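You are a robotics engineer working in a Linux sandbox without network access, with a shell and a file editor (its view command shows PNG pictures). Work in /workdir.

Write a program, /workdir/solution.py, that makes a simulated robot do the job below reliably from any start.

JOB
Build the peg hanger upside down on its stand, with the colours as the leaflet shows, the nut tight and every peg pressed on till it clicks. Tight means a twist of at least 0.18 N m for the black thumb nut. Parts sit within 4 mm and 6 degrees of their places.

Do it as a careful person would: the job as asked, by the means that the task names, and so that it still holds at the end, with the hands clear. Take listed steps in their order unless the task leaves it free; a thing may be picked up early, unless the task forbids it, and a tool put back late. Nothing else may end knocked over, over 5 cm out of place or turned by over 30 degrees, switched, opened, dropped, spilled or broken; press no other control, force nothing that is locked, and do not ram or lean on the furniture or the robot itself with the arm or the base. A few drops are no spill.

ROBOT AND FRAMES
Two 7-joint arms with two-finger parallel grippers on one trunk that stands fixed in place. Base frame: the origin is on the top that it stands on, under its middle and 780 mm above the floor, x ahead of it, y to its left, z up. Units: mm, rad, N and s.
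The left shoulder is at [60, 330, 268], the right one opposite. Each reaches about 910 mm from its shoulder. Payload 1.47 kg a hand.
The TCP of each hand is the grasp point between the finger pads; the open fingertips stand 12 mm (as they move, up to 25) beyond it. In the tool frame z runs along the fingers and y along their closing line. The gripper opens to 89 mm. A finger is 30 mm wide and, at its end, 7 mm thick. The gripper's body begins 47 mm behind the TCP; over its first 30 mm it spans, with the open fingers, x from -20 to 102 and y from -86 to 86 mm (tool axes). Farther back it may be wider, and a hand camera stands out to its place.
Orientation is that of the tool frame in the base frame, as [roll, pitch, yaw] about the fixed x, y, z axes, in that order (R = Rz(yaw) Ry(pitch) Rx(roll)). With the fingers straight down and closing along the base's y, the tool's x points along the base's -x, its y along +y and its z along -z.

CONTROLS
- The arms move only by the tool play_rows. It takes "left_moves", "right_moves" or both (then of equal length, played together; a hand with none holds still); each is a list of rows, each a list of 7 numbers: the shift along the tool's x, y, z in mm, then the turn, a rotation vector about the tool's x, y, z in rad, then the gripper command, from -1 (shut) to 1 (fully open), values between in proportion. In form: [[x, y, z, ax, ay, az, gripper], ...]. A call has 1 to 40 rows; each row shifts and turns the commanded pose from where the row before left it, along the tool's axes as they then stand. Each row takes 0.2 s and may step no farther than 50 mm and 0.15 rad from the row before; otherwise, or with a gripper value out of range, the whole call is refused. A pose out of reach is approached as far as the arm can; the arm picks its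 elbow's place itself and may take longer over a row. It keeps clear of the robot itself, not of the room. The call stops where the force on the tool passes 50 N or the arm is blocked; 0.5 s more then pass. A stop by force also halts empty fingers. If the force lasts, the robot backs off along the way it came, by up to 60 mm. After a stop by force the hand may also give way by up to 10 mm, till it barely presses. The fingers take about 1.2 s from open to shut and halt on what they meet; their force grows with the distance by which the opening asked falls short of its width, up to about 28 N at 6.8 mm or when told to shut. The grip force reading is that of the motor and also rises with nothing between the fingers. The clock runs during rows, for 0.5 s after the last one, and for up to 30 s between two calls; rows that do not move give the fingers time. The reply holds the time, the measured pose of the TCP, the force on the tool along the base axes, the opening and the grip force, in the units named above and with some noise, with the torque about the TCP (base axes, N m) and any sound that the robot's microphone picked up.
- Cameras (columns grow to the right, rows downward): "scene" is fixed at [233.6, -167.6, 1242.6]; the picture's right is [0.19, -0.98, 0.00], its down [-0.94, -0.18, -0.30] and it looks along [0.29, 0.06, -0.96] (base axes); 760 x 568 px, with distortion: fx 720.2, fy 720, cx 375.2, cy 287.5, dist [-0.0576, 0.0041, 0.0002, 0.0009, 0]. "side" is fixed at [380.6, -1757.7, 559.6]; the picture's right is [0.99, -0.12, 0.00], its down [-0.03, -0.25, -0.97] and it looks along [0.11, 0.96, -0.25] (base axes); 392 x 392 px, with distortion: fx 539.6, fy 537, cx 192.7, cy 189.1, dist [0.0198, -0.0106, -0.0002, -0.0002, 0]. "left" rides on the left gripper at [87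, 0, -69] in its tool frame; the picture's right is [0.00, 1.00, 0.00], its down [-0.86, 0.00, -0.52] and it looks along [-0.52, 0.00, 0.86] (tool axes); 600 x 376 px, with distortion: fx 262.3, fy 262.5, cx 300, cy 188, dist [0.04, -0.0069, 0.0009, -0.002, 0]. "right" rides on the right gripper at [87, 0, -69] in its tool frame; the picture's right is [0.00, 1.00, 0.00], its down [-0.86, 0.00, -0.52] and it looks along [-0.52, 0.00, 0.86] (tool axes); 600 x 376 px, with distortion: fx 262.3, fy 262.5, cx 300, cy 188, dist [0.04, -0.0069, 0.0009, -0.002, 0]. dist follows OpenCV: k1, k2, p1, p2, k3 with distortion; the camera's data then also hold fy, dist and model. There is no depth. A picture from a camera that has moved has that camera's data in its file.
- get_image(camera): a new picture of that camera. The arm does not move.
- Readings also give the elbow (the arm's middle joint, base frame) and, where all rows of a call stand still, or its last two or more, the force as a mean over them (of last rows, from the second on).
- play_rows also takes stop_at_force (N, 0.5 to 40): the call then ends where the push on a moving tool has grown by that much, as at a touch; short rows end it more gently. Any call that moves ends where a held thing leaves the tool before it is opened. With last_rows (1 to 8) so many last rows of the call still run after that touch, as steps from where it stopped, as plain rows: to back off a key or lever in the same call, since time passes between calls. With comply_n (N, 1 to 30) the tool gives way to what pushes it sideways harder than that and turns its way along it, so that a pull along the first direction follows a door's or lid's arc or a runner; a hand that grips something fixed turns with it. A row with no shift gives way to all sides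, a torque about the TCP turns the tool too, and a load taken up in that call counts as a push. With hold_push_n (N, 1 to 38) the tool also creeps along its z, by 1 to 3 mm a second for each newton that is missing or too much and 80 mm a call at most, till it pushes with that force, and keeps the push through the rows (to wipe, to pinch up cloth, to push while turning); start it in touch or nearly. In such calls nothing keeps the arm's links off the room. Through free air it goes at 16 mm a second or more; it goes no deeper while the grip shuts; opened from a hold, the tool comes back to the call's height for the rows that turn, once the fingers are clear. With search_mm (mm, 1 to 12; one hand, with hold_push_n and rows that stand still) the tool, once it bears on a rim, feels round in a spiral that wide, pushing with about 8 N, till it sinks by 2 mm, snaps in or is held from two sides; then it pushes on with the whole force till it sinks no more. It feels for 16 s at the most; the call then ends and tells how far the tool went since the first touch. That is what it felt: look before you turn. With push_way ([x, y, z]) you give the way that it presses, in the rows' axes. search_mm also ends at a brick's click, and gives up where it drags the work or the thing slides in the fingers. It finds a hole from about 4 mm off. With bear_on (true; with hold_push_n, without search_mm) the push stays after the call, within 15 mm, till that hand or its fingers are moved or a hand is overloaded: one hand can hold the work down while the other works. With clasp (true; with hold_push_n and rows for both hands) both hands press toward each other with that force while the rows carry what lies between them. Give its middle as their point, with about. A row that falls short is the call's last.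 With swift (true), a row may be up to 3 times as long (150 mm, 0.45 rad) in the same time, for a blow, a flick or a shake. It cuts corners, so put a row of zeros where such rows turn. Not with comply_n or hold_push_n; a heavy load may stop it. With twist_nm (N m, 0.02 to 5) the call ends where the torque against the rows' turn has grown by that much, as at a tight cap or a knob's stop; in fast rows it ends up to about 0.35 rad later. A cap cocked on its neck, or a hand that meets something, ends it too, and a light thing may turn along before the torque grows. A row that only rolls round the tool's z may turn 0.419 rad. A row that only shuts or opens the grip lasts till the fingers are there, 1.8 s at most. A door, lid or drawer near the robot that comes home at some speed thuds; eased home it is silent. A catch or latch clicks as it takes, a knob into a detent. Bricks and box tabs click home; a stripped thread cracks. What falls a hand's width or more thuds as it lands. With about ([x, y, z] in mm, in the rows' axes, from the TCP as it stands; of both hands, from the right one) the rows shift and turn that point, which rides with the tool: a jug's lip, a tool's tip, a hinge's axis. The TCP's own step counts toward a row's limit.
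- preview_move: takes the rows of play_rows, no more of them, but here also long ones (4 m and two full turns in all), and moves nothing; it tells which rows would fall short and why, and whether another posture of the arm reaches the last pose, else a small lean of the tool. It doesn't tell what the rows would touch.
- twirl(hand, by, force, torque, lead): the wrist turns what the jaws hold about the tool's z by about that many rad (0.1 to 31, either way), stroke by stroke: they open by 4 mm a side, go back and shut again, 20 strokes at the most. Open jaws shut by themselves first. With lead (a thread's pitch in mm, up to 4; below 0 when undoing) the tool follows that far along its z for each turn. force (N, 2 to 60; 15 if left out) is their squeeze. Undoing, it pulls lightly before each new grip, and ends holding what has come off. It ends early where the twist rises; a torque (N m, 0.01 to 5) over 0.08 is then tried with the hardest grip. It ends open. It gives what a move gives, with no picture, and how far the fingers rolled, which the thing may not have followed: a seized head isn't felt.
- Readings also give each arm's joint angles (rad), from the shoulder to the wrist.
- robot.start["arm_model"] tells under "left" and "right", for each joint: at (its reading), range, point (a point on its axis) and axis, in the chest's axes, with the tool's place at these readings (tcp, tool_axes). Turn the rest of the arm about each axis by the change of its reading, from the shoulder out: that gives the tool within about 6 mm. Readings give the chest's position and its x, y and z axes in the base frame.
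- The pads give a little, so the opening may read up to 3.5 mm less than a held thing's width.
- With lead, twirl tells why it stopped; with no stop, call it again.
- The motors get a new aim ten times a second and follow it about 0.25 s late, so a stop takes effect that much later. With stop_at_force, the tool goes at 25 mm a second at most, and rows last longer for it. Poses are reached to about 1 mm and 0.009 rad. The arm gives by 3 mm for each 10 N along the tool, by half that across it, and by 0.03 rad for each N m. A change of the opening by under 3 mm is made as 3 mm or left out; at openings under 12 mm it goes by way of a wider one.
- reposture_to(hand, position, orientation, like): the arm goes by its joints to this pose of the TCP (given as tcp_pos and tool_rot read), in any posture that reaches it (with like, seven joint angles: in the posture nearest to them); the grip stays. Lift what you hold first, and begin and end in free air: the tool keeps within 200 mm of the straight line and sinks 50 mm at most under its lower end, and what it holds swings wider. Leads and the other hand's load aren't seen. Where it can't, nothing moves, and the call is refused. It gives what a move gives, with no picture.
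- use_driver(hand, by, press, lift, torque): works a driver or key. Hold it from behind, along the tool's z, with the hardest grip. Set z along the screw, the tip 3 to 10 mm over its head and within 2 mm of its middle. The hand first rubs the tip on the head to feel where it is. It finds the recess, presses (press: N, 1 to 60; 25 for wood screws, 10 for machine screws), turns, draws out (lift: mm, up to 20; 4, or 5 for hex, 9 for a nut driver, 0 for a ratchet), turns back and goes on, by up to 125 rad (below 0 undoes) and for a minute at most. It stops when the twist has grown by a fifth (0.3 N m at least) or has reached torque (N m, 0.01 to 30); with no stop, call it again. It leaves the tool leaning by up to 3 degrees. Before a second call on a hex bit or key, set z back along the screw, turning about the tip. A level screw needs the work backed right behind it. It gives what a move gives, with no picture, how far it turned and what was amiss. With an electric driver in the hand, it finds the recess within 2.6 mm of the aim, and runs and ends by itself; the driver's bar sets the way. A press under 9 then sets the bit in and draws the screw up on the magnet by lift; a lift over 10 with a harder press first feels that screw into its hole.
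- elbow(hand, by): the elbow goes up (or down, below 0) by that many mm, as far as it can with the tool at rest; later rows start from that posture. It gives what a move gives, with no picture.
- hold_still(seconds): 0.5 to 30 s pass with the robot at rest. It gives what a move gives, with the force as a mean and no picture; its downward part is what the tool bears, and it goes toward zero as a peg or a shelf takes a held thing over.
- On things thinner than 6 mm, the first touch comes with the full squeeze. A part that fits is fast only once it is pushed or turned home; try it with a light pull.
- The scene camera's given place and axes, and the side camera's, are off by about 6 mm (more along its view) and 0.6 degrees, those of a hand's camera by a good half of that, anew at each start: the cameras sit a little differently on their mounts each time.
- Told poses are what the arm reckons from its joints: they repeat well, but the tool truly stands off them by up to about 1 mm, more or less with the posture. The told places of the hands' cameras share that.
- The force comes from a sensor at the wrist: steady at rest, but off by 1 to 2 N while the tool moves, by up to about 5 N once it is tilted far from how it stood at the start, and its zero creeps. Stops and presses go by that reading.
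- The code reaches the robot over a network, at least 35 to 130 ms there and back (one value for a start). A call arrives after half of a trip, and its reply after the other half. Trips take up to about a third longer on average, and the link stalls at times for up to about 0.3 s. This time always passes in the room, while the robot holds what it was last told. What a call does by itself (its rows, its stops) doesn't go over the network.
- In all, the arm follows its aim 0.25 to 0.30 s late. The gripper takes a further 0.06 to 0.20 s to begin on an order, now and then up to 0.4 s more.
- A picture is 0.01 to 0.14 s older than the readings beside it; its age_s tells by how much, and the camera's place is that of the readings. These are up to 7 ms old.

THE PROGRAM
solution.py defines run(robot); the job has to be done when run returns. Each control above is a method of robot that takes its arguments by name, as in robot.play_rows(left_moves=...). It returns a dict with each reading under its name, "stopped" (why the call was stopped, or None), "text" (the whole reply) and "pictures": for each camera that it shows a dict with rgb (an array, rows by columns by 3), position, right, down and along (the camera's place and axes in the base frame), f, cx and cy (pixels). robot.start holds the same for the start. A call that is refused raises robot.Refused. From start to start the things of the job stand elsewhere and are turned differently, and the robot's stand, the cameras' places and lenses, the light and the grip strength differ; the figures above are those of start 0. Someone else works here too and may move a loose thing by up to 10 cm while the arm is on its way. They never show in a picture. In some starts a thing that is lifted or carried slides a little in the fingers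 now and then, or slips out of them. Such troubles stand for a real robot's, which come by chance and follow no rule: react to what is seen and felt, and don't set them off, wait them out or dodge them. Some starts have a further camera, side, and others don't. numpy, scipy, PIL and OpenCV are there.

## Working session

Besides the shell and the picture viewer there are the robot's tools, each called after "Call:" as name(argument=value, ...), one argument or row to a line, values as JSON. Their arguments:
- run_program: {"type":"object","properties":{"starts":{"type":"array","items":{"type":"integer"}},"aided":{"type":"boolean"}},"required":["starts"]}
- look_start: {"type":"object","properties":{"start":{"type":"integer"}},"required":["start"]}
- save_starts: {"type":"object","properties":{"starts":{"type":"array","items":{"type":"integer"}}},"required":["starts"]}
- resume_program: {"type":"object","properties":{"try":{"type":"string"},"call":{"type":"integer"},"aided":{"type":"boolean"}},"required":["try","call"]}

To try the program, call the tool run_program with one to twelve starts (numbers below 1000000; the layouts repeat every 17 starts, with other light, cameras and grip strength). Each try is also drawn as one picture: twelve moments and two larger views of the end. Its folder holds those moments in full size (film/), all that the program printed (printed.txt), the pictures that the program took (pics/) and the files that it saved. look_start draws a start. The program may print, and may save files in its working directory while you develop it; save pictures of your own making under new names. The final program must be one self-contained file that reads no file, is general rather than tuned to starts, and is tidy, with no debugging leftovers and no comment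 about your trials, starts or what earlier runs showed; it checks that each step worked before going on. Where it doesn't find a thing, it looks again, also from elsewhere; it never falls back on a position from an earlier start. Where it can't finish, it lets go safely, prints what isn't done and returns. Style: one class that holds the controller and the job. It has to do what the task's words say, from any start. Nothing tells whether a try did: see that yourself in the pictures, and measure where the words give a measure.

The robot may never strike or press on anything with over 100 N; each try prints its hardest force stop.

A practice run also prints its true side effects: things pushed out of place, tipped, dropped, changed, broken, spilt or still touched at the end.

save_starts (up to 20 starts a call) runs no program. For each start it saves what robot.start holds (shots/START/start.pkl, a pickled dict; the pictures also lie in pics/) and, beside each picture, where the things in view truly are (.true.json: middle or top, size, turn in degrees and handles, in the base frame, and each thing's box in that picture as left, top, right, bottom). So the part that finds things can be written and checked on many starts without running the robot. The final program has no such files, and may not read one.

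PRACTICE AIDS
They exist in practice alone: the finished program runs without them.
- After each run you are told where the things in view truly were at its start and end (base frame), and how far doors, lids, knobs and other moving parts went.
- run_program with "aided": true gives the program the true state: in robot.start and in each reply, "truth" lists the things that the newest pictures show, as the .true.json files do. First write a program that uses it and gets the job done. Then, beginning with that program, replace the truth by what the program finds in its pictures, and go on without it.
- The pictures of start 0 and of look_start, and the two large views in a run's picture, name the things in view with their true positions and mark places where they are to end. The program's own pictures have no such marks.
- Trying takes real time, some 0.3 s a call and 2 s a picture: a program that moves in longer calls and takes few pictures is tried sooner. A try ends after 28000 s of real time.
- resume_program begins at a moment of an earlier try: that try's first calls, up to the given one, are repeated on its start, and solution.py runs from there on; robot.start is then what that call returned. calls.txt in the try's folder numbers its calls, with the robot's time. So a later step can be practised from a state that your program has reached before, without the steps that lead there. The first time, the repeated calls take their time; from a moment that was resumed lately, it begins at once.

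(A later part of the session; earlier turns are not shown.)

```bash
cd /workdir/dev; cat a_head.py b_see.py
```

```text
"""Builds the peg hanger upside down on its stand, with one hand and its camera at a time.

Poses are 4 x 4 matrices in the base frame; lengths are in mm, angles in rad, forces in N.
Each part is a few convex shapes whose outlines are fitted to the edges in the pictures,
and a few boxes that keep the hand clear of it.
"""
import heapq
import itertools
from types import SimpleNamespace

import cv2
import numpy as np
from scipy.spatial.transform import Rotation

X, Y, Z = np.eye(3)
DEGREE = np.pi / 180
QUARTER = np.pi / 2
inverse, norm = np.linalg.inv, np.linalg.norm


def frame(position=(0, 0, 0), turn=(0, 0, 0)):
    """A pose from a position and a rotation vector."""
    pose = np.eye(4)
    pose[:3, :3] = cv2.Rodrigues(np.array(turn, float))[0]
    pose[:3, 3] = position
    return pose


def spin(angle):
    return frame(turn=angle * Z)


def shifted(pose, shift):
    return frame(shift) @ pose


def carry(pose, points):
    return np.asarray(points, float) @ pose[:3, :3].T + pose[:3, 3]


def turn_of(pose):
    return Rotation.from_matrix(pose[:3, :3]).as_rotvec()


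def apart(first, second):
    return norm(first[:3, 3] - second[:3, 3])


def unit(vectors):
    return vectors / (norm(vectors, axis=-1, keepdims=True) + 1e-12)


def ramp(value, low, high):
    return np.clip((value - low) / (high - low), 0, 1)


def heading(vector):
    return np.arctan2(vector[1], vector[0])


def wrap(angle, period=2 * np.pi):
    return (angle + period / 2) % period - period / 2


def pointing_down(yaw, lean=(0, 0, 0)):
    """A tool with its x toward yaw, leaning by a rotation vector in its own axes."""
    return spin(yaw) @ frame(turn=np.pi * X) @ frame(turn=lean)


def yaw_and_lean(tool):
    lean = -unit(np.cross(Z, -tool[2, :3])) * np.arccos(np.clip(-tool[2, 2], -1, 1))
    return heading((tool @ frame(turn=-lean))[:, 0]), lean


def lies(pose):
    """Whether a part lies on its side."""
    return abs(pose[2, 2]) < 0.6


def backed(tool, distance, rise=0.0):
    return shifted(tool @ frame(-distance * Z), rise * Z)


def steps_through(poses, step, turn_step=0.14):
    """Closely spaced poses on straight lines from the first pose through the others."""
    steps = list(poses[:1])
    for start, end in zip(poses, poses[1:]):
        change = inverse(start) @ end
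        count = int(max(apart(start, end) / step, norm(turn_of(change)) / turn_step)) + 1
        steps += [start @ frame(k / count * change[:3, 3], k / count * turn_of(change)) for k in range(1, count + 1)]
    return steps


def rows_through(poses, opening, step=45.0, turn_step=0.14):
    steps = steps_through(poses, step, turn_step)
    changes = [inverse(start) @ end for start, end in zip(steps, steps[1:])]
    return np.round([[*change[:3, 3], *turn_of(change), 2 * opening / FULL_OPENING - 1] for change in changes],
                    6).tolist()


def without(things, thing):
    return [other for other in things if other is not thing]


def cheapest(options, *extras):
    """The option with the least cost, and that cost; an extra cost is worked out only where it matters."""
    queue = sorted((option.cost, index, 0) for index, option in enumerate(options))
    while queue and queue[0][0] < np.inf:
        cost, index, stage = heapq.heappop(queue)
        if stage == len(extras):
            return options[index], cost
        heapq.heappush(queue, (cost + extras[stage](options[index]), index, stage + 1))
    return None, np.inf


def block(xs, ys, zs, yaw=0.0):
    """The corners of a box."""
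    return carry(spin(yaw), list(itertools.product(xs, ys, zs)))


def drum(radius, zs, x=0.0, y=0.0):
    """Points on the rims of an upright cylinder."""
    angles = np.linspace(0, 2 * np.pi, 48, endpoint=False)
    return np.array([(x + radius * np.cos(a), y + radius * np.sin(a), z) for z in zs for a in angles])


def drum_blocks(radius, zs):
    return [block((-radius, radius), (-0.42 * radius, 0.42 * radius), zs, k * QUARTER / 2) for k in range(4)]


def solids(blocks):
    """Boxes as their centres, unit axes and half sizes."""
    corners = np.reshape(blocks, (-1, 8, 3))
    edges = corners[:, [4, 2, 1]] - corners[:, :1]
    return corners.mean(1), unit(edges), norm(edges, axis=2) / 2


def gap(first, second):
    """A lower bound of the distance between two sets of boxes, below 0 where they overlap."""
    (centre_a, axes_a, half_a), (centre_b, axes_b, half_b) = solids(first), solids(second)
    near = norm(centre_a[:, None] - centre_b, axis=2) - norm(half_a, axis=1)[:, None] - norm(half_b, axis=1)
    a, b = np.nonzero(near < 50)
    crossed = np.cross(axes_a[a, :, None], axes_b[b, None]).reshape(-1, 9, 3)
    ways = np.concatenate([axes_a[a], axes_b[b], unit(crossed + 1e-6 * axes_a[a, :1])], axis=1)
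    spans = np.concatenate([axes_a[a] * half_a[a, :, None], axes_b[b] * half_b[b, :, None]], axis=1)
    between = abs(ways @ (centre_b[b] - centre_a[a])[..., None])[..., 0]
    return (between - abs(ways @ spans.transpose(0, 2, 1)).sum(2)).max(1).min(initial=50.0)


def hidden(eye, points, blocks, margin=1.5):
    """Which points lie behind one of the boxes, seen from the eye."""
    result, rays = np.zeros(len(points), bool), (points - eye).T
    for centre, axes, half in zip(*solids(blocks)):
        start, way = (axes @ (eye - centre))[:, None], axes @ rays + 1e-9
        first, second = ((side * (half[:, None] + margin) - start) / way for side in (-1, 1))
        enter, leave = np.minimum(first, second).max(0), np.maximum(first, second).min(0)
        result |= (enter < leave) & (enter < 1) & (leave > 0)
    return result


def fingertip(opening):
    """How far the fingers stand beyond the TCP."""
    return np.interp(opening, (0, 14, 26, 40, 60, 66, 89), (24.3, 25.2, 25.0, 24.2, 21.2, 19.5, 12.2))


def finger_blocks(opening, tip=None):
    tip, inner = tip or fingertip(opening), opening / 2
    knuckle = np.interp(opening, (0, 26, 40, 66, 89), (50, 61, 67, 76, 83))
    back = np.interp(opening, (0, 26, 40, 66, 89), (38, 43, 48, 56, 66))
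    root = fingertip(opening)
    return [block(xs, (side * inner, side * outer), zs) for side in (-1, 1) for xs, outer, zs in (
        ((-15, 15), inner + 7, (root - 11, tip)),
        ((-15, 15), inner + 13, (root - 38, tip - 11)),
        ((-15, 15), inner + 18, (-80, tip - 36)),
        ((-9, 9), (inner + 22 + knuckle) / 2, (-80, root - 48)),
        ((-9, 9), knuckle, (-120, 12 - back)))]


def greyness(red, blue, far, near):
    return ramp(np.hypot(red + 0.17, blue - 0.33), far, near)


def or_glaring(plain, washed_out, brightness):
    """A colour counts also where the lamp's glare has made it pale."""
    return np.minimum(plain + washed_out * ramp(brightness, -0.1, 0.1), 1)


def share_of_peak(values):
    return values / (values.max(1, keepdims=True) + 0.03)


# How much a pixel belongs to a colour, from its log ratios red/green and blue/green and its
# log brightness, each taken against the board's wood. The last three compare along a line.
COLOURS = {
    'wood': lambda r, b, v: ramp(np.hypot(r, 0.7 * b), 0.16, 0.07),
    'green': lambda r, b, v: ramp(-r - 0.7 * np.maximum(b, 0), 0.1, 0.5),
    'yellow': lambda r, b, v: or_glaring(ramp(-b, 0.1, 0.5), ramp(np.hypot(r + 0.16, 0.45 * b + 0.04), 0.14, 0.07), v),
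    'blue': lambda r, b, v: or_glaring(ramp(b, 0.42, 0.65), ramp(b - r, 0.58, 0.7), v - 0.05),
    'red': lambda r, b, v: or_glaring(ramp(r, 0.4, 0.7), ramp(r, 0.03, 0.13) * ramp(b, 0.13, 0.25), v + 0.38),
    'brown': lambda r, b, v: ramp(4 * r - 0.6 * v, 0.1, 1.0),
    'pale': lambda r, b, v: ramp(v + np.minimum(r, 0), -0.4, 0.3),
    'paper': lambda r, b, v: ramp(np.hypot(r + 0.12, b - 0.23), 0.2, 0.07) * ramp(v, -0.6, -0.2),
    'grey': lambda r, b, v: greyness(r, b, 0.34, 0.06),
    'plain grey': lambda r, b, v: greyness(r, b, 0.18, 0.07) * ramp(v, -0.9, -0.55),
    'black': lambda r, b, v: np.maximum(greyness(r, b, 0.2, 0.04), ramp(v, -0.8, -1.4)),
    'lit grey': lambda r, b, v: share_of_peak(greyness(r, b, 0.34, 0.06) * np.exp(v)),
    'light': lambda r, b, v: ramp(v - v.max(1, keepdims=True), -0.5, 0),
    'dark': lambda r, b, v: ramp(v - v.min(1, keepdims=True), 0.7, 0),
}

# The hand's body, its rear box, the camera with its strut, and the wrist, in the tool frame.
HAND = [block((-23, 31), (-51, 51), (-150, -45)), block((-58, 0), (-21, 21), (-150, -80)),
        block((72, 110), (-14, 14), (-150, -62)), block((0, 80), (-14, 14), (-150, -88)),
        block((-45, 45), (-45, 45), (-300, -120))]
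# The arm's span to its wrist; the wrist lies this far behind the TCP and this far aside.
ARM_SPAN, WRIST_BEHIND, WRIST_ASIDE = 632, 247, 76
# The arm's two links, and the forearm's housing, whose axis rises over the line from the wrist to the elbow.
UPPER_ARM, LOWER_ARM, FOREARM_KINK = 298, 351, 12.7 * DEGREE
FOREARM = drum_blocks(80, (-20, 190))
# Where the hands wait, counted from their shoulders.
REST = {'left': (480, 70, 140), 'right': (440, -200, 140)}
CROSSING_HEIGHTS = (150, 185, 220, 255, 290, 340)
FULL_OPENING, HOVER, LOOKOUT, SEATED, PRESS_LIMIT = 89, 65, 60, 2.6, 39
# The twist, in N m, that the nut is run down with, and the twist that it then has to bear.
NUT_TORQUE, PROOF_TORQUE = 0.25, 0.22
# Where a part is tried on its seat, one try after the other.
NUDGES = [(0, 0), (0, 0.8), (0, -0.8), (1.2, 0), (-1.2, 0), (0, 1.7), (0, -1.7), (2.4, 0), (-2.4, 0)]
PITCHES = np.radians([0, 10, -10, 20, -20, 28, -30, 34, 40, 46, 55])
STEEP = np.cos(57 * DEGREE)
# How much wider than the part the fingers open, how much higher and farther aside they stay, and what that costs.
FINGER_SETTINGS = ((14, 0, 0, 0), (7, 0, 0, 8), (7, 3, 0, 16), (7, 5, 0, 24), (7, 2, 7, 28), (7, 2, -7, 28))

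# The stand's frame lies in the middle of the hub's plate, with its x along the board.
STAND_HEIGHT, BOARD_THICKNESS = 80, 9
BOARD_X, BOARD_Y = (-370, 370), (-180, 140)
STAND = [block((-40, 40), (-40, 40), (-STAND_HEIGHT, -8))] + [
    block((108, 128), (-14, 14), (-STAND_HEIGHT, 0), (k + 0.5) * QUARTER) for k in range(4)]
STAND_OUTLINES = [(shape, 'brown') for shape in STAND] + [
    (drum(2.4, (-5, -2), 35.8 * np.cos(a), 35.8 * np.sin(a)), 'pale')
    for a in np.radians([22.5, -22.5, 90, -90, 157.5, -157.5])]

GROUND = [block(BOARD_X, BOARD_Y, (-30, 0)), block((-900, 900), (-900, 900), (-60, -BOARD_THICKNESS))]

# Camera places: x, y, height, and the tool's yaw and pitch in degrees. Those round the stand have their x
# pointing away from the shoulder.
BOARD_VIEWS = [(-200, -40, 320, 0, 10), (200, -20, 300, 0, 25), (-330, -60, 320, -150, 0)]
STAND_VIEWS = [(-40, -60, 320, 0, 10), (-110, 20, 310, 90, 15), (60, -90, 310, -90, 15), (-70, -20, 205, -140, 0),
               (0, -70, 205, -90, 0), (10, -50, 205, 0, 0), (-30, 0, 240, 0, 30), (-10, 70, 205, 90, 0)]
HANGER_VIEWS = [(0, -110, 280, -90, 0), (0, 110, 280, 90, 0), (110, 0, 280, 0, 0), (-90, 40, 280, 140, 0)]
# The spots that a lost part is looked for from, and the yaws and pitches that the tool may take there.
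SEARCH_SPOTS = [(x, y, 0) for x in (-360, -180, 0, 180, 360) for y in (-150, 50)]
SEARCH_HEIGHT, SEARCH_ATTITUDES = 270, [(0, 25), (0, 35), (90, 20), (-90, 20), (0, 10)]

# The hub's frame has its x toward a pin. Heights are those of a part's underside over the plate.
PIN_RADIUS, ARM_HOLE, ARM_STUDS = 21, -59, (-5, 53)
# How far the hub can turn either way in the stand, and how far an arm may point off its aim.
HUB_PLAY, SKEW_LIMIT = 2 * DEGREE, 0.9 * DEGREE
DISC_HEIGHT, NUT_HEIGHT, THREAD_START, STEM_HEIGHT, STUD_HEIGHT, THREAD_PITCH = 12, 20, 28, 35, 8, 1.25
ARM_SEATS = [spin(k * QUARTER) @ frame((PIN_RADIUS - ARM_HOLE) * X) for k in range(4)]
HUB = drum_blocks(32, (-8, 5)) + [block((-4, 4), (-4, 4), (0, STEM_HEIGHT + STUD_HEIGHT))]
HUB_RIM = [(drum(32, (-8, 0)), 'green')]
HUB_OUTLINES = HUB_RIM + [(block((18.5, 29.8), (8 * side, 10 * side), (4.2, 4.21), k * QUARTER), 'light')
                          for k in range(4) for side in (-1, 1)]

# The leaflet's frame lies in the middle of its foot, with its y up the sheet.
LEAFLET_WIDTH, LEAFLET_LENGTH, LEAFLET_SLOPE = 420, 297, 58.4 * DEGREE
SHEET = block((-LEAFLET_WIDTH / 2, LEAFLET_WIDTH / 2), (0, LEAFLET_LENGTH), (-3, 0))
LEAFLET_PROP = carry(frame(turn=-LEAFLET_SLOPE * X), block((-210, 210), (165, 260), (0, 260)))

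ARM_BODY = block((-67.5, 67.5), (-7, 7), (0, 12))
# An arm that is set down on a long edge with this much heel falls onto its underside.
HEEL = 40 * DEGREE

PEG_COLOURS = ('red', 'yellow', 'blue')
PEG_SHAPE = np.vstack([drum(5.3, (0,))] + [block((-half, half), (-6, 6), (z,))
                                           for half, z in ((7.5, 12), (6.5, 50), (3, 60))])
PEG_PIN = block((-3, 3), (-3, 3), (0, 8))
# A lying peg looks much the same on its other side, and end for end.
END_FOR_END = frame(60 * Z, np.pi * X)
PEG_TWINS = [end @ spin(roll) for end in (np.eye(4), END_FOR_END) for roll in (0, QUARTER)]
DIAMETERS = [spin(k * 15 * DEGREE)[:3, 0] for k in range(12)]
UPRIGHT = [np.eye(4)]


def tipped(angle, directions):
    return [spin(2 * np.pi * k / directions) @ frame(turn=angle * DEGREE * Y) for k in range(directions)]


# A part's frame lies in the middle of its underside. Entry is how high over its seat it may first touch.
# A look is the heights where its colour is looked for, a footprint of half length, half width and corner
# radius, and the attitudes that it may have there. A handle is a point, the closing line, the width
# there, how far the pads may reach beyond the point, and a cost.
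PARTS = {
    'arm': SimpleNamespace(
        height=12, entry=9, colour='plain grey', turning=(0.1, 0.2, 0.1),
        looks=[((10,), (67.5, 7, 0), UPRIGHT),
               ((10,), (67.5, 7, 0), [frame(turn=roll * DEGREE * X) for roll in (30, -30, 90, -90)])],
        handles=[((x, 0, 6), Y, 14, 9, abs(x + 15) / 2) for x in (-50, -38, -26, -15, -4, 8, 20, 35, 50)]
        + [((ARM_STUDS[0], 0, 17), line, 4.5, 3.5, 90) for line in DIAMETERS],
        blocks=[ARM_BODY] + [block((x - 2.3, x + 2.3), (-2.3, 2.3), (12, 20)) for x in ARM_STUDS],
        rough=[(ARM_BODY, 'grey')],
        fine=[(block((-67.05, 67.05), (-6.55, 6.55), (12, 12.01)), 'lit grey'), (drum(3, (12,), ARM_HOLE), 'dark')]
        + [(drum(2.2, (12, 18), x), 'dark') for x in ARM_STUDS]),
    'disc': SimpleNamespace(
        height=8, entry=STEM_HEIGHT + STUD_HEIGHT - DISC_HEIGHT, colour='green', turning=(0.2, 0.2, 0),
        looks=[((6,), (28, 28, 28), UPRIGHT), ((12,), (26, 26, 26), tipped(25, 4))],
        handles=[(4 * Z, line, 55, 9, 0) for line in DIAMETERS], blocks=drum_blocks(28, (0, 8)),
        rough=[(drum(27.8, (0, 8)), 'green')], fine=[(drum(27.8, (0, 8)), 'green'), (drum(5.2, (8,)), None)]),
    'nut': SimpleNamespace(
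        height=13, entry=STEM_HEIGHT + STUD_HEIGHT - THREAD_START, colour='black', turning=(0.2, 0.2, 0),
        looks=[((8,), (14, 14, 14), UPRIGHT), ((14,), (12, 12, 12), tipped(40, 6) + tipped(90, 6))],
        handles=[(6.5 * Z, line, 28, 14, 0) for line in DIAMETERS], blocks=drum_blocks(14, (0, 13)),
        rough=[(drum(14, (0, 13)), 'black')], fine=[(drum(14, (0, 13)), 'black'), (drum(4.2, (13,)), 'dark')]),
< truncated lines 314-555 >
...od = (abs(miss + slopes @ change) < 1.3) & (clarity > 0.3)
            fit.support, fit.count = good.mean(), good.sum()
            fit.shares = {index: good[np.equal(owners, index)].mean() for index in set(owners)}
        return fit

    # Finding things

    def fixed_blocks(self, but=None):
        """The stand, the leaflet and what is built so far."""
        blocks = list(carry(self.stand, STAND)) + list(carry(self.hub, HUB))
        if self.leaflet is not None:
            blocks += list(carry(self.leaflet, [SHEET, LEAFLET_PROP]))
        return blocks + self.blocks_of(without(self.built, but))

    @staticmethod
    def blocks_of(parts):
        return [corners for part in parts for corners in carry(part.pose, PARTS[part.name].blocks)]

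    def load_blocks(self):
        return list(carry(self.tool @ self.held.grip, PARTS[self.held.name].blocks)) if self.held else []

    def guess_stands(self, views):
        """Green discs of the hub's size with a wooden board round them, best first."""
        plate_level = frame((STAND_HEIGHT + BOARD_THICKNESS) * Z)
        x, y = np.meshgrid(np.arange(BOARD_X[0] - 35, BOARD_X[1] + 36, 10.0),
                           np.arange(BOARD_Y[0] - 35, BOARD_Y[1] + 36, 10.0))
        on_board = (x > BOARD_X[0]) & (x < BOARD_X[1]) & (y > BOARD_Y[0]) & (y < BOARD_Y[1])
        grid, guesses = np.dstack([x, y, np.full_like(x, -STAND_HEIGHT)]), []

        def board_score(pose):
            wood = self.paint(views, carry(pose, grid), 'wood')[0]
            return wood[on_board].mean() - wood[~on_board].mean()

        for place in self.search(views, plate_level, (100, 900), (-700, 700), 'green', (32, 32, 32), step=3.0)[:6]:
            for step, count in ((6 * DEGREE, 30), (DEGREE, 4)):
                place = max((place @ spin(k * step) for k in range(-count, count + 1)), key=board_score)
            guesses.append(place)
        return [place for place in sorted(guesses, key=board_score, reverse=True) if board_score(place) > 0.2]

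    def calibrate(self, views):
        """Fit the stand's place and the camera's mount together; True if the stand is confirmed."""
        rim = self.align(views, HUB_RIM, self.stand, (20, 20, 1, 0, 0, 0), (30, 15, 8, 3), calibrate=True)
        fit = self.align(views, STAND_OUTLINES, rim.pose, (20, 20, 2, 0, 0, 0.1), (14, 8, 5, 3, 2), calibrate=True)
        self.stand, self.hub = fit.pose, fit.pose @ frame(0.5 * Z, QUARTER / 2 * Z)
        return fit.support > 0.55 and self.measure_hub(views)

    def measure_hub(self, views, blocks=()):
        """The hub has some play in its stand, so it is measured anew by its rim and ribs."""
        blocks = self.blocks_of(self.built) + list(blocks)
        rim = self.align(views, HUB_RIM, self.hub, (1.5, 1.5, 0, 0, 0, 0), (5, 3), blocks)
        fit = self.align(views, HUB_OUTLINES, rim.pose, (1, 1, 0, 0, 0, 0.03), (3, 2, 2), blocks)
        if fit.support < 0.5 or fit.count < 8:
            return False
        self.hub = fit.pose
        return True

    def find_leaflet(self, views):
        """Its foot is where paper meets the board; the sheet's outline gives the rest."""
        blocks, half = list(carry(self.stand, STAND)), LEAFLET_WIDTH / 2
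        fits = []
        for place in self.search(views, self.board, (-450, 450), (20, 260), 'paper', (half, 30, 0),
                                 yaws=np.radians(np.arange(-20, 21, 2)), blocks=blocks, step=4.0)[:4]:
            guess = place @ frame(-30 * Y, LEAFLET_SLOPE * X)
            fits.append(self.align(views, [(SHEET, 'paper')], guess, (20, 10, 10, 0.05, 0.02, 0.05),
                                   (25, 15, 8, 4, 3), blocks))
        best = max(fits, key=lambda fit: fit.count, default=None)
        if best and best.support > 0.4:
            self.leaflet = best.pose
        return self.leaflet is not None

    def read_leaflet(self, views):
        """The peg colours from the middle outward, by their spread in the picture of the finished hanger."""
        x, y = np.meshgrid(np.arange(-66, 66, 0.7), np.arange(12, 98, 0.7))
        points, blocks = carry(self.leaflet, np.dstack([x, y, 0 * x])), list(carry(self.stand, STAND))
        hues, votes = {'red': 0, 'yellow': -62, 'blue': 118}, []
        for view in views:
            seen = self.in_sight(view, points.reshape(-1, 3), blocks).reshape(x.shape)
            if seen.mean() < 0.7:
                continue
            tone = self.sample(view.tone, self.project(view, points))
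            red, blue, _ = cv2.split(tone - np.median(tone[seen], axis=0))
            inked = seen & (np.hypot(red, blue) > 0.22)
            spreads = {}
            for colour, hue in hues.items():
                match = inked & (abs(wrap(np.arctan2(blue, red) - hue * DEGREE)) < 22 * DEGREE)
                match = cv2.erode(np.uint8(match), np.ones((3, 3))) > 0
                if match.sum() > 10:
                    spreads[colour] = np.ptp(np.percentile(x[match], (3, 97)))
            if len(spreads) == len(hues) and np.diff(sorted(spreads.values())).min() > 15:
                votes.append(tuple(sorted(spreads, key=spreads.get)))
        return max(votes, key=votes.count, default=None)

    def on_board(self, pose):
        x, y, _ = carry(inverse(self.board), pose[:3, 3])
        return BOARD_X[0] < x < BOARD_X[1] and BOARD_Y[0] < y < BOARD_Y[1]

    def rested(self, name, attitude, middle):
        """The part in that attitude with its middle over that point, resting on the board or the table."""
        outline, centre = carry(attitude, PARTS[name].rough[0][0]), carry(attitude, PARTS[name].height / 2 * Z)
        ground = self.board[2, 3] - (0 if self.on_board(frame(middle)) else BOARD_THICKNESS)
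        return shifted(attitude, (*(middle - centre)[:2], ground - outline[:, 2].min()))

    def settle(self, name, rough, views, blocks):
        """The part fitted closely to a rough pose, lying level or else propped on an edge."""
        model = model_of(name, rough)
        corners, turning = model.rough[0][0], np.array(model.turning)

        def fine_fit(pose, spread):
            fit = self.align(views, model.fine, pose, spread, (5, 4, 3, 2, 2), blocks)
            return fit.pose, (fit.support + np.mean(list(fit.shares.values()) or [0])) / 2 * (fit.count > 14)

        up = np.eye(3)[abs(rough[2, :3]).argmax()]
        leaning = rough[:3, :3] @ up * np.sign(rough[2, :3] @ up)
        level = frame(turn=unit(np.cross(leaning, Z)) * np.arccos(min(leaning[2], 1))) @ rough
        level = self.rested(name, level, carry(rough, model.height / 2 * Z))
        pose, score = fine_fit(level, (*(3 - 2.3 * up), *(turning * up)))
        score += 0.06
        rise = (carry(rough, corners) - carry(level, corners))[:, 2]
        if score < 1 and (rise.max() > 4 or np.ptp(rise) > 6):
            pose, score = max((pose, score), fine_fit(rough, (3, 3, 3, *turning)), key=lambda fit: fit[1])
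        return SimpleNamespace(name=name, pose=pose, score=score - 0.2 * (not self.on_board(pose)), views=views)

    def socket_step(self, pose, views, blocks):
        """How sharply the shade changes where the round socket of a lying peg meets its leaves."""
        up, steps = pose[2, :3], []
        points = carry(pose, [[6 * up + aside * np.cross(up, Z) + along * Z for along in range(8, 17, 2)]
                              for aside in range(-4, 5)])
        for view in views:
            if self.in_sight(view, points.reshape(-1, 3), blocks).all():
                bends = np.diff(self.sample(view.rgb, self.project(view, points)), 2, axis=1)
                steps.append(norm(bends[:-2] + bends[1:-1] + bends[2:], axis=2).max(1).mean() / 3)
        return np.mean(steps or [15])

    def examine(self, name, guess, views, blocks):
        """The part near the guess, the right way round; None if it is not there."""
        rough = self.align(views, PARTS[name].rough, guess, (6, 6, 6, *PARTS[name].turning), (10, 7, 5, 3), blocks)
        if rough.support < 0.4:
            return None
        lying_peg = name in PEG_COLOURS and lies(rough.pose)
        twins = PEG_TWINS if lying_peg else UPRIGHT + [spin(np.pi)] * (name == 'arm')
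        parts = [self.settle(name, rough.pose @ twin, views, blocks) for twin in twins]
        for part in parts if lying_peg else ():
            here, there = (self.socket_step(pose, views, blocks) for pose in (part.pose, part.pose @ END_FOR_END))
            part.score -= 0.3 * max(there - here, 0) / (there + here)
        best = max(parts, key=lambda part: part.score)
        return best if best.score > 0.62 else None

    def find(self, name, views, near=None, rise=0):
        """Note the loose parts of that name that lie so high over the board, and forget those that are gone."""
        model, wanted = PARTS[name], self.unbuilt(name)
        others = [part for part in self.loose if part.name != name]
        blocks = self.fixed_blocks() + self.blocks_of(others)
        xs, ys = np.add(BOARD_X, (-110, 110)), np.add(BOARD_Y, (-50, 110))
        if near is not None:
            xs, ys = (value + np.array([-190, 190]) for value in carry(inverse(self.board), near[:3, 3])[:2])

        def showing(pose):
            close = sorted(views, key=lambda view: apart(view.pose, pose))
            return [view for view in close if self.in_sight(view, carry(pose, [10 * Z]), blocks)[0]][:4]

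        found = [part for part in self.loose if part.name == name and (rise or not showing(part.pose))]
        for heights, footprint, attitudes in model.looks:
            if sum(part.score > 0.9 for part in found) >= wanted:
                break
            yaws = np.radians(np.arange(0, 180, 4)) if footprint[0] > footprint[1] else (0,)
            places = self.search(views, shifted(self.board, rise * Z), xs, ys, model.colour, footprint, heights, yaws,
                                 blocks)
            parts = [self.examine(name, shifted(self.rested(name, place @ attitude, place[:3, 3]), rise * Z),
                                  showing(place), blocks) for place in places[:wanted + 4] for attitude in attitudes]
            parts, found = sorted(filter(None, found + parts), key=lambda part: -part.score), []
            for part in parts:
                if gap(self.blocks_of([part]), self.blocks_of(found + self.built)) > -4:
                    found.append(part)
        self.loose = others + found[:wanted]

    @staticmethod
    def misfit(name, first, second):
        """How far a part's corners lie apart in two poses."""
        corners = PARTS[name].blocks[0]
        return norm(carry(first, corners) - carry(second, corners), axis=1).max()

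    def fit_in_hand(self, view, grip, spread, reaches):
        """The held part's fit in the tool frame; it can only shift and turn between the pads."""
        pads = frame(15 * Z)
        in_pads = inverse(pads) @ grip
        outlines = [(carry(in_pads, shape), colour) for shape, colour in model_of(self.held.name, self.held.pose).fine]
        fit = self.align([view], outlines, view.tool @ pads, (spread, 0.5, spread, 0.004, spread / 40, 0.004), reaches)
        fit.pose = inverse(view.tool) @ fit.pose @ in_pads
        return fit

    def measure_grip(self, view):
        """Follow a slide in the fingers. From so close, only the change since the grip can be trusted."""
        part = self.held
        kept = self.fit_in_hand(view, part.seen_grip, 0.4, (3, 2, 2))
        slid = self.fit_in_hand(view, part.seen_grip, 4, (14, 9, 5, 3, 2))
        if slid.support > kept.support + 0.15 and slid.count > kept.count + 12:
            part.grip, part.seen_grip = slid.pose @ inverse(part.seen_grip) @ part.grip, slid.pose

    def fit_built(self, part, guess, views, spread, reaches):
        """The fit of a part of the hanger; None if it is not seen near the guess."""
        blocks = self.blocks_of(without(self.built, part)) + list(carry(self.hub, HUB[-1:])) + self.load_blocks()
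        fit = self.align(views, PARTS[part.name].fine, guess, spread, reaches, blocks)
        return fit if fit.support > 0.5 and fit.count > 14 else None

    def measure_built(self, part, views, spread=(1.5, 1.5, 0.3, 0, 0, 0.02), reaches=(6, 4, 3, 2, 2)):
        """Follow a part of the hanger, which may have shifted a little, with the pegs that it bears."""
        fit = self.fit_built(part, part.pose, views, spread, reaches)
        if fit:
            part.pose = fit.pose
            for peg in self.pegs_on(part):
                peg.pose = self.place_of(peg.seat)
        return bool(fit)

    def on_seat(self, part):
        """The pose of a built part with its hole exactly over its seat, turned as it was last seen."""
        place, hole = self.place_of(part.seat), frame(ARM_HOLE * X * (part.name == 'arm'))
        return place @ hole @ spin(heading(part.pose[:, 0]) - heading(place[:, 0])) @ inverse(hole)

    def measure_hanger(self, views):
        """Once the nut is tight the hanger is one body, which can turn and shift a little in the stand."""
        outlines = [(carry(inverse(self.hub) @ self.on_seat(arm), shape), colour)
                    for arm in self.built_parts('arm') for shape, colour in PARTS['arm'].fine]
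        blocks = self.blocks_of(part for part in self.built if part.name != 'arm')
        centred = shifted(self.hub, (self.stand - self.hub)[:3, 3] * (1, 1, 0))
        turned = self.align(views, outlines, centred, (0, 0, 0, 0, 0, 0.04), (12, 8, 5), blocks)
        fit = self.align(views, outlines, turned.pose, (1, 1, 0, 0, 0, 0.02), (4, 3, 2), blocks)
        if fit.support > 0.4:
            change, self.hub = fit.pose @ inverse(self.hub), fit.pose
            for part in self.built:
                part.pose = change @ part.pose

    def measure_seat(self, seat, view):
        return self.measure_built(seat.on, [view]) if seat.on else self.measure_hub([view], self.load_blocks())

    def sits(self, part, views):
        """Whether a part is seen to lie level with its hole over its seat; a clamped one is sought there first."""
        if self.tight and part.seated:
            part.pose = self.on_seat(part)
            if self.measure_built(part, views, (0.5, 0.5, 0.3, 0, 0, 0.02), (4, 3, 2)):
                return True
        place, hole = self.place_of(part.seat), frame(ARM_HOLE * X * (part.name == 'arm'))
        fit = self.fit_built(part, self.on_seat(part), views, (3, 3, 2, 0.01, 0.03, 0.05), (10, 7, 5, 3, 2, 2))
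        if fit is None:
            return False
        corners = PARTS[part.name].blocks[0]
        height = abs(carry(fit.pose, corners) - carry(place, corners))[:, 2].max()
        if height > 3.5 or norm((fit.pose @ hole - place @ hole)[:2, 3]) > 4:
            part.pose = fit.pose
            return False
        part.pose = frame((*fit.pose[:2, 3], place[2, 3]), heading(fit.pose[:, 0]) * Z)
        self.measure_built(part, views, reaches=(3, 2))
        return True
```

```bash
cd /workdir/dev; sed -n 310,376p a_head.py; sed -n 1,182p b_see.py
```

```text
        height=13, entry=STEM_HEIGHT + STUD_HEIGHT - THREAD_START, colour='black', turning=(0.2, 0.2, 0),
        looks=[((8,), (14, 14, 14), UPRIGHT), ((14,), (12, 12, 12), tipped(40, 6) + tipped(90, 6))],
        handles=[(6.5 * Z, line, 28, 14, 0) for line in DIAMETERS], blocks=drum_blocks(14, (0, 13)),
        rough=[(drum(14, (0, 13)), 'black')], fine=[(drum(14, (0, 13)), 'black'), (drum(4.2, (13,)), 'dark')]),
    **{colour: SimpleNamespace(
        height=60, entry=STUD_HEIGHT, colour=colour, turning=(0.2, 0.2, 0.3),
        looks=[((12, 30, 48), (7, 7, 7), UPRIGHT), ((8,), (30, 7, 4), tipped(90, 1))],
        handles=[(46 * Z, Y, 12, 46, 0), (42 * Z, X, 14, 42, 60), (30 * Z, Z, 60, 9, 90)],
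        blocks=[block((-7.5, 7.5), (-6.5, 6.5), (0, 60))],
        rough=[(PEG_SHAPE, colour)], fine=[(PEG_SHAPE, colour)]) for colour in PEG_COLOURS},
}
ARM_ON_ITS_SIDE = SimpleNamespace(**{
    **vars(PARTS['arm']), 'handles': [((x, 0, 6), Z, 12, -2.5, abs(x) / 2) for x in (-52, -38, -26, 17, 24, 31)],
    'fine': [(ARM_BODY, 'grey')] + [(drum(2.2, (13, 19.5), x), 'grey') for x in ARM_STUDS]})


def model_of(name, pose):
    return ARM_ON_ITS_SIDE if name == 'arm' and lies(pose) else PARTS[name]


class PegHangerBuilder:
    def __init__(self, robot):
        self.robot, self.reading = robot, robot.start
        self.left, self.right = self.new_hand('left', 1), self.new_hand('right', -1)
        self.hand = self.left
        self.aim, self.opening = self.tool, self.width
        self.wood = {}
        self.stand = self.hub = self.leaflet = self.held = None
        self.loose, self.built, self.pins, self.failed_grasps = [], [], [], []
        self.needed = {'arm': len(ARM_SEATS), 'disc': 1, 'nut': 1}
        self.tight, self.straight, self.heard = False, False, ''

    def new_hand(self, name, side):
        """What is known of a hand. Its offset makes the poses that it tells agree with the other hand's."""
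        start = self.robot.start
        hand = SimpleNamespace(name=name, side=side, offset=np.eye(4), mount_error=np.eye(4),
                               shoulder=np.add(start['arm_model'][name]['point'][0], start['chest position']))
        hand.camera = inverse(self.pose_of(hand)) @ self.told_pose(start['pictures'][name])
        return hand

    def pose_of(self, hand):
        turn = Rotation.from_euler('xyz', self.reading[f'{hand.name}_tool_rot']).as_rotvec()
        return hand.offset @ frame(self.reading[f'{hand.name}_tcp_pos'], turn)

    def read(self, name):
        return self.reading[f'{self.hand.name}_{name}']

    @property
    def tool(self):
        return self.pose_of(self.hand)

    @property
    def width(self):
        return self.read('grip_width')

    @property
    def force(self):
        return np.array(self.read('ft_force'), float)

    @property
    def clicked(self):
        return 'snap' in self.heard

    @property
    def board(self):
        return self.stand @ frame(-STAND_HEIGHT * Z)

    # Pictures

    @staticmethod
    def told_pose(picture):
        pose = frame(picture['position'])
        left, _, right = np.linalg.svd(np.array([picture[axis] for axis in ('right', 'down', 'along')]).T)
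        pose[:3, :3] = left @ right
        return pose

    def take_view(self, overhead=False):
        """A new picture by the working hand or the scene camera, with its colours measured against the wood."""
        camera = 'scene' if overhead else self.hand.name
        picture = self.robot.get_image(camera=camera)['pictures'][camera]
        rgb = np.asarray(picture['rgb'], np.float32)
        red, green, blue = cv2.split(np.log(cv2.GaussianBlur(rgb, (0, 0), 0.7) + 8))
        tone = cv2.merge([red - green, blue - green, green])
        if camera not in self.wood:
            wood, pixels = np.float32([0.16, -0.3, 5.0]), tone[::4, ::4].reshape(-1, 3)
            for radius in (0.15, 0.1, 0.06, 0.06):
                near = (norm(pixels[:, :2] - wood[:2], axis=1) < radius) & (pixels[:, 2] > 4.3)
                wood = np.median(pixels[near], axis=0) if near.any() else wood
            self.wood[camera] = wood
        view = SimpleNamespace(
            pose=self.told_pose(picture), hand=None, fingers=[], rgb=rgb, tone=tone - self.wood[camera],
            focus=np.array([picture['f'], picture.get('fy', picture['f'])]),
            centre=np.array([picture['cx'], picture['cy']]), lens=picture.get('dist', (0, 0, 0, 0)))
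        if not overhead:
            view.hand, view.pose = self.hand, self.hand.offset @ view.pose
            view.tool = view.pose @ inverse(self.hand.camera)
            view.fingers = list(carry(view.tool, finger_blocks(self.width)))
        return view

    @staticmethod
    def camera(view, mount_error=None):
        if view.hand is None:
            return view.pose
        return view.pose @ (view.hand.mount_error if mount_error is None else mount_error)

    def project(self, view, points, mount_error=None):
        camera = self.camera(view, mount_error)
        local = (points - camera[:3, 3]) @ camera[:3, :3]
        x, y = np.moveaxis(local[..., :2] / np.maximum(local[..., 2:], 1.0), -1, 0)
        k1, k2, p1, p2 = view.lens[:4]
        square = np.minimum(x * x + y * y, 3.0)
        gain = 1 + k1 * square + k2 * square ** 2 + 2 * p1 * y + 2 * p2 * x
        return np.stack([x * gain + p2 * square, y * gain + p1 * square], -1) * view.focus + view.centre

    @staticmethod
    def sample(image, pixels):
        columns, rows = np.moveaxis(np.clip(pixels, -10, 5000).astype(np.float32), -1, 0)
        return cv2.remap(image, columns, rows, cv2.INTER_LINEAR, borderMode=cv2.BORDER_REPLICATE)

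    def in_sight(self, view, points, blocks=()):
        pixels = self.project(view, points)
        seen = ((pixels > 4) & (pixels < np.array(view.rgb.shape[1::-1]) - 5)).all(1)
        seen[seen] = ~hidden(self.camera(view)[:3, 3], points[seen], view.fingers + list(blocks))
        return seen

    def paint(self, views, points, colour, blocks=()):
        """How much each point of a grid shows the colour, and whether any view sees it."""
        total, weights = np.zeros((2,) + points.shape[:2], np.float32)
        for view in views:
            seen = self.in_sight(view, points.reshape(-1, 3), blocks).reshape(points.shape[:2])
            weight = seen * (300 / norm(points - view.pose[:3, 3], axis=2)) ** 3
            total += weight * COLOURS[colour](*cv2.split(self.sample(view.tone, self.project(view, points))))
            weights += weight
        return total / (weights + 1e-9), weights > 0

    def search(self, views, plane, xs, ys, colour, footprint, heights=(0,), yaws=(0,), blocks=(), step=2.0):
        """Places on a plane where the colour fills the footprint but not its surroundings, best first."""
        x, y = np.meshgrid(np.arange(*xs, step), np.arange(*ys, step))
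        layers = [self.paint(views, carry(plane, np.dstack([x, y, np.full_like(x, z)])), colour, blocks)
                  for z in heights]
        seen = np.any([layer[1] for layer in layers], axis=0).astype(np.float32)
        shown = np.min([np.where(layer[1], layer[0], 1) for layer in layers], axis=0) * seen
        length, width, radius = footprint
        span = np.arange(-((length + 6 * step) // step), (length + 6 * step) // step + 1) * step
        offsets = np.dstack(np.meshgrid(span, span))
        scores = []
        for yaw in yaws:
            beyond = abs(offsets @ spin(yaw)[:2, :2]) - (length - radius, width - radius)
            distance = norm(np.maximum(beyond, 0), axis=2) + np.minimum(beyond.max(2), 0) - radius
            (inside, inside_seen), (around, around_seen) = (
                [cv2.filter2D(image, -1, np.float32(mask / mask.sum()), borderType=cv2.BORDER_CONSTANT)
                 for image in (shown, seen)]
                for mask in (distance < -step / 2, (distance > 2 * step) & (distance < 5 * step)))
            scores.append(inside / np.maximum(inside_seen, 0.7) - around / np.maximum(around_seen, 0.3))
        best, yaw_index = np.max(scores, axis=0), np.argmax(scores, axis=0)
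        places = []
        while len(places) < 12 and best.max() > 0.25:
            at = np.unravel_index(best.argmax(), best.shape)
            place = frame((x[at], y[at], 0), yaws[yaw_index[at]] * Z)
            places.append(plane @ place)
            local = abs(carry(inverse(place), np.dstack([x, y, 0 * x])))
            best[(local[..., 0] < length + 8) & (local[..., 1] < width + 5)] = 0
        return places

    def outline(self, view, pose, shape, blocks):
        """The points in sight on a convex shape's outline, with their pixels and outward normals."""
        local = carry(inverse(self.camera(view)) @ pose, shape)
        if local[:, 2].min() < 15:
            return None
        flat = np.float32(local[:, :2] / local[:, 2:] * view.focus)
        ring = cv2.convexHull(flat, returnPoints=False)[:, 0]
        ring = np.append(ring, ring[0])
        along = np.append(0, np.cumsum(norm(np.diff(flat[ring], axis=0), axis=1)))
        stops = np.linspace(0, along[-1], int(np.clip(along[-1] / 3, 10, 160)), endpoint=False)
        before, points, after = (
            np.stack([np.interp((stops + shift) % along[-1], along, axis) for axis in shape[ring].T], 1)
            for shift in (-1.5, 0, 1.5))
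        first, pixels, last = (self.project(view, carry(pose, row)) for row in (before, points, after))
        keep = (unit(pixels - first) * unit(last - pixels)).sum(1) > 0.75
        keep &= self.in_sight(view, carry(pose, points), blocks)
        return (points[keep], pixels[keep], unit(last - first)[keep, ::-1] * (1, -1)) if keep.any() else None

    def edges(self, view, pixels, normals, colour, reach):
        """Where on each normal the edge of that colour lies, and how clear it is."""
        steps = np.arange(-reach - 3, reach + 3.1, 0.5)
        line = pixels[:, None] + normals[:, None] * steps[:, None]
        aside = (normals[:, ::-1] * (1, -1))[:, None]
        rgb, tone = (sum(self.sample(image, line + k * aside) for k in (-1, 0, 1)) / 3
                     for image in (view.rgb, view.tone))
        logs = np.log(rgb + 12)
        score = ramp(norm(logs[:, 4:-8] - logs[:, 8:-4], axis=2), 0.02, 0.8) ** 0.7
        if colour:
            share = COLOURS[colour](*cv2.split(tone))
            inner, outer = (share[:, :-12] + share[:, 3:-9]) / 2, (share[:, 9:-3] + share[:, 12:]) / 2
            score = 0.7 * (inner - outer) + 0.4 * score * inner * (inner > outer)
        best = (score * (1 - 0.4 * (steps[6:-6] / reach) ** 2)).argmax(1)
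        rows = np.arange(len(best))
        light = (rgb[rows[:, None], best[:, None] + np.arange(2, 11)] / 100) ** 2
        slope = np.einsum('nkc,nc->nk', np.diff(light, axis=1), light[:, -1] - light[:, 0])
        slope = np.maximum(slope - 0.4 * slope.max(1, keepdims=True), 0) + 1e-9
        offsets = steps[best + 6] + slope @ np.arange(-1.75, 2, 0.5) / slope.sum(1)
        return pixels + normals * offsets[:, None], ramp(score[rows, best], 0.12, 0.4)

    def align(self, views, outlines, pose, spread, reaches=(8, 5, 3, 2), blocks=(), calibrate=False):
        """Move a body until its outlines lie on the edges in the views.

        spread is how far each of its shifts and turns may be off, reaches how many pixels each round
        looks for edges. With calibrate, the error of the hand camera's mount is fitted as well.
        The result tells which share of the outlines was confirmed, in all and shape by shape.
        """
        edge_blur, mount_spread = 0.4, (6, 6, 6, 0.012, 0.012, 0.012) if calibrate else ()
        spread = np.concatenate([spread, mount_spread, [edge_blur]])
        state, fit = np.zeros(len(spread)), SimpleNamespace(pose=pose, support=0.0, count=0, shares={})

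        def poses(values):
            values = values * spread
            return pose @ frame(values[:3], values[3:6]), frame(values[6:9], values[9:12]) if calibrate else None

        def misses(values):
            body, mount_error = poses(values)
            return edge_blur * values[-1] + np.concatenate([
                ((self.project(view, carry(body, points), mount_error) - found) * normals).sum(1)
                for view, points, found, normals in matches])

        for reach in reaches:
            matches, clarity, owners = [], [], []
            for view, (index, (shape, colour)) in itertools.product(views, enumerate(outlines)):
                line = self.outline(view, fit.pose, shape, blocks)
                if line:
                    points, pixels, normals = line
                    found, clear = self.edges(view, pixels, normals, colour, reach)
                    matches.append((view, points, found, normals))
                    clarity += list(clear)
                    owners += [index] * len(clear)
            if not matches:
                break
            miss, clarity, change = misses(state), np.array(clarity), np.zeros(len(state))
            slopes = np.stack([misses(state + 1e-3 * step) - miss for step in np.eye(len(state))], 1) * 1e3
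            for scale in np.geomspace(reach, max(0.2 * reach, 0.8), 6):
                weighted = slopes.T * 0.3 * clarity / (1 + ((miss + slopes @ change) / scale) ** 2) ** 2
                change = -np.linalg.solve(weighted @ slopes + np.eye(len(state)), weighted @ miss + state)
            state += change
            fit.pose, mount = poses(state)
            if calibrate:
                self.hand.mount_error = mount
            good = (abs(miss + slopes @ change) < 1.3) & (clarity > 0.3)
            fit.support, fit.count = good.mean(), good.sum()
            fit.shares = {index: good[np.equal(owners, index)].mean() for index in set(owners)}
        return fit
```

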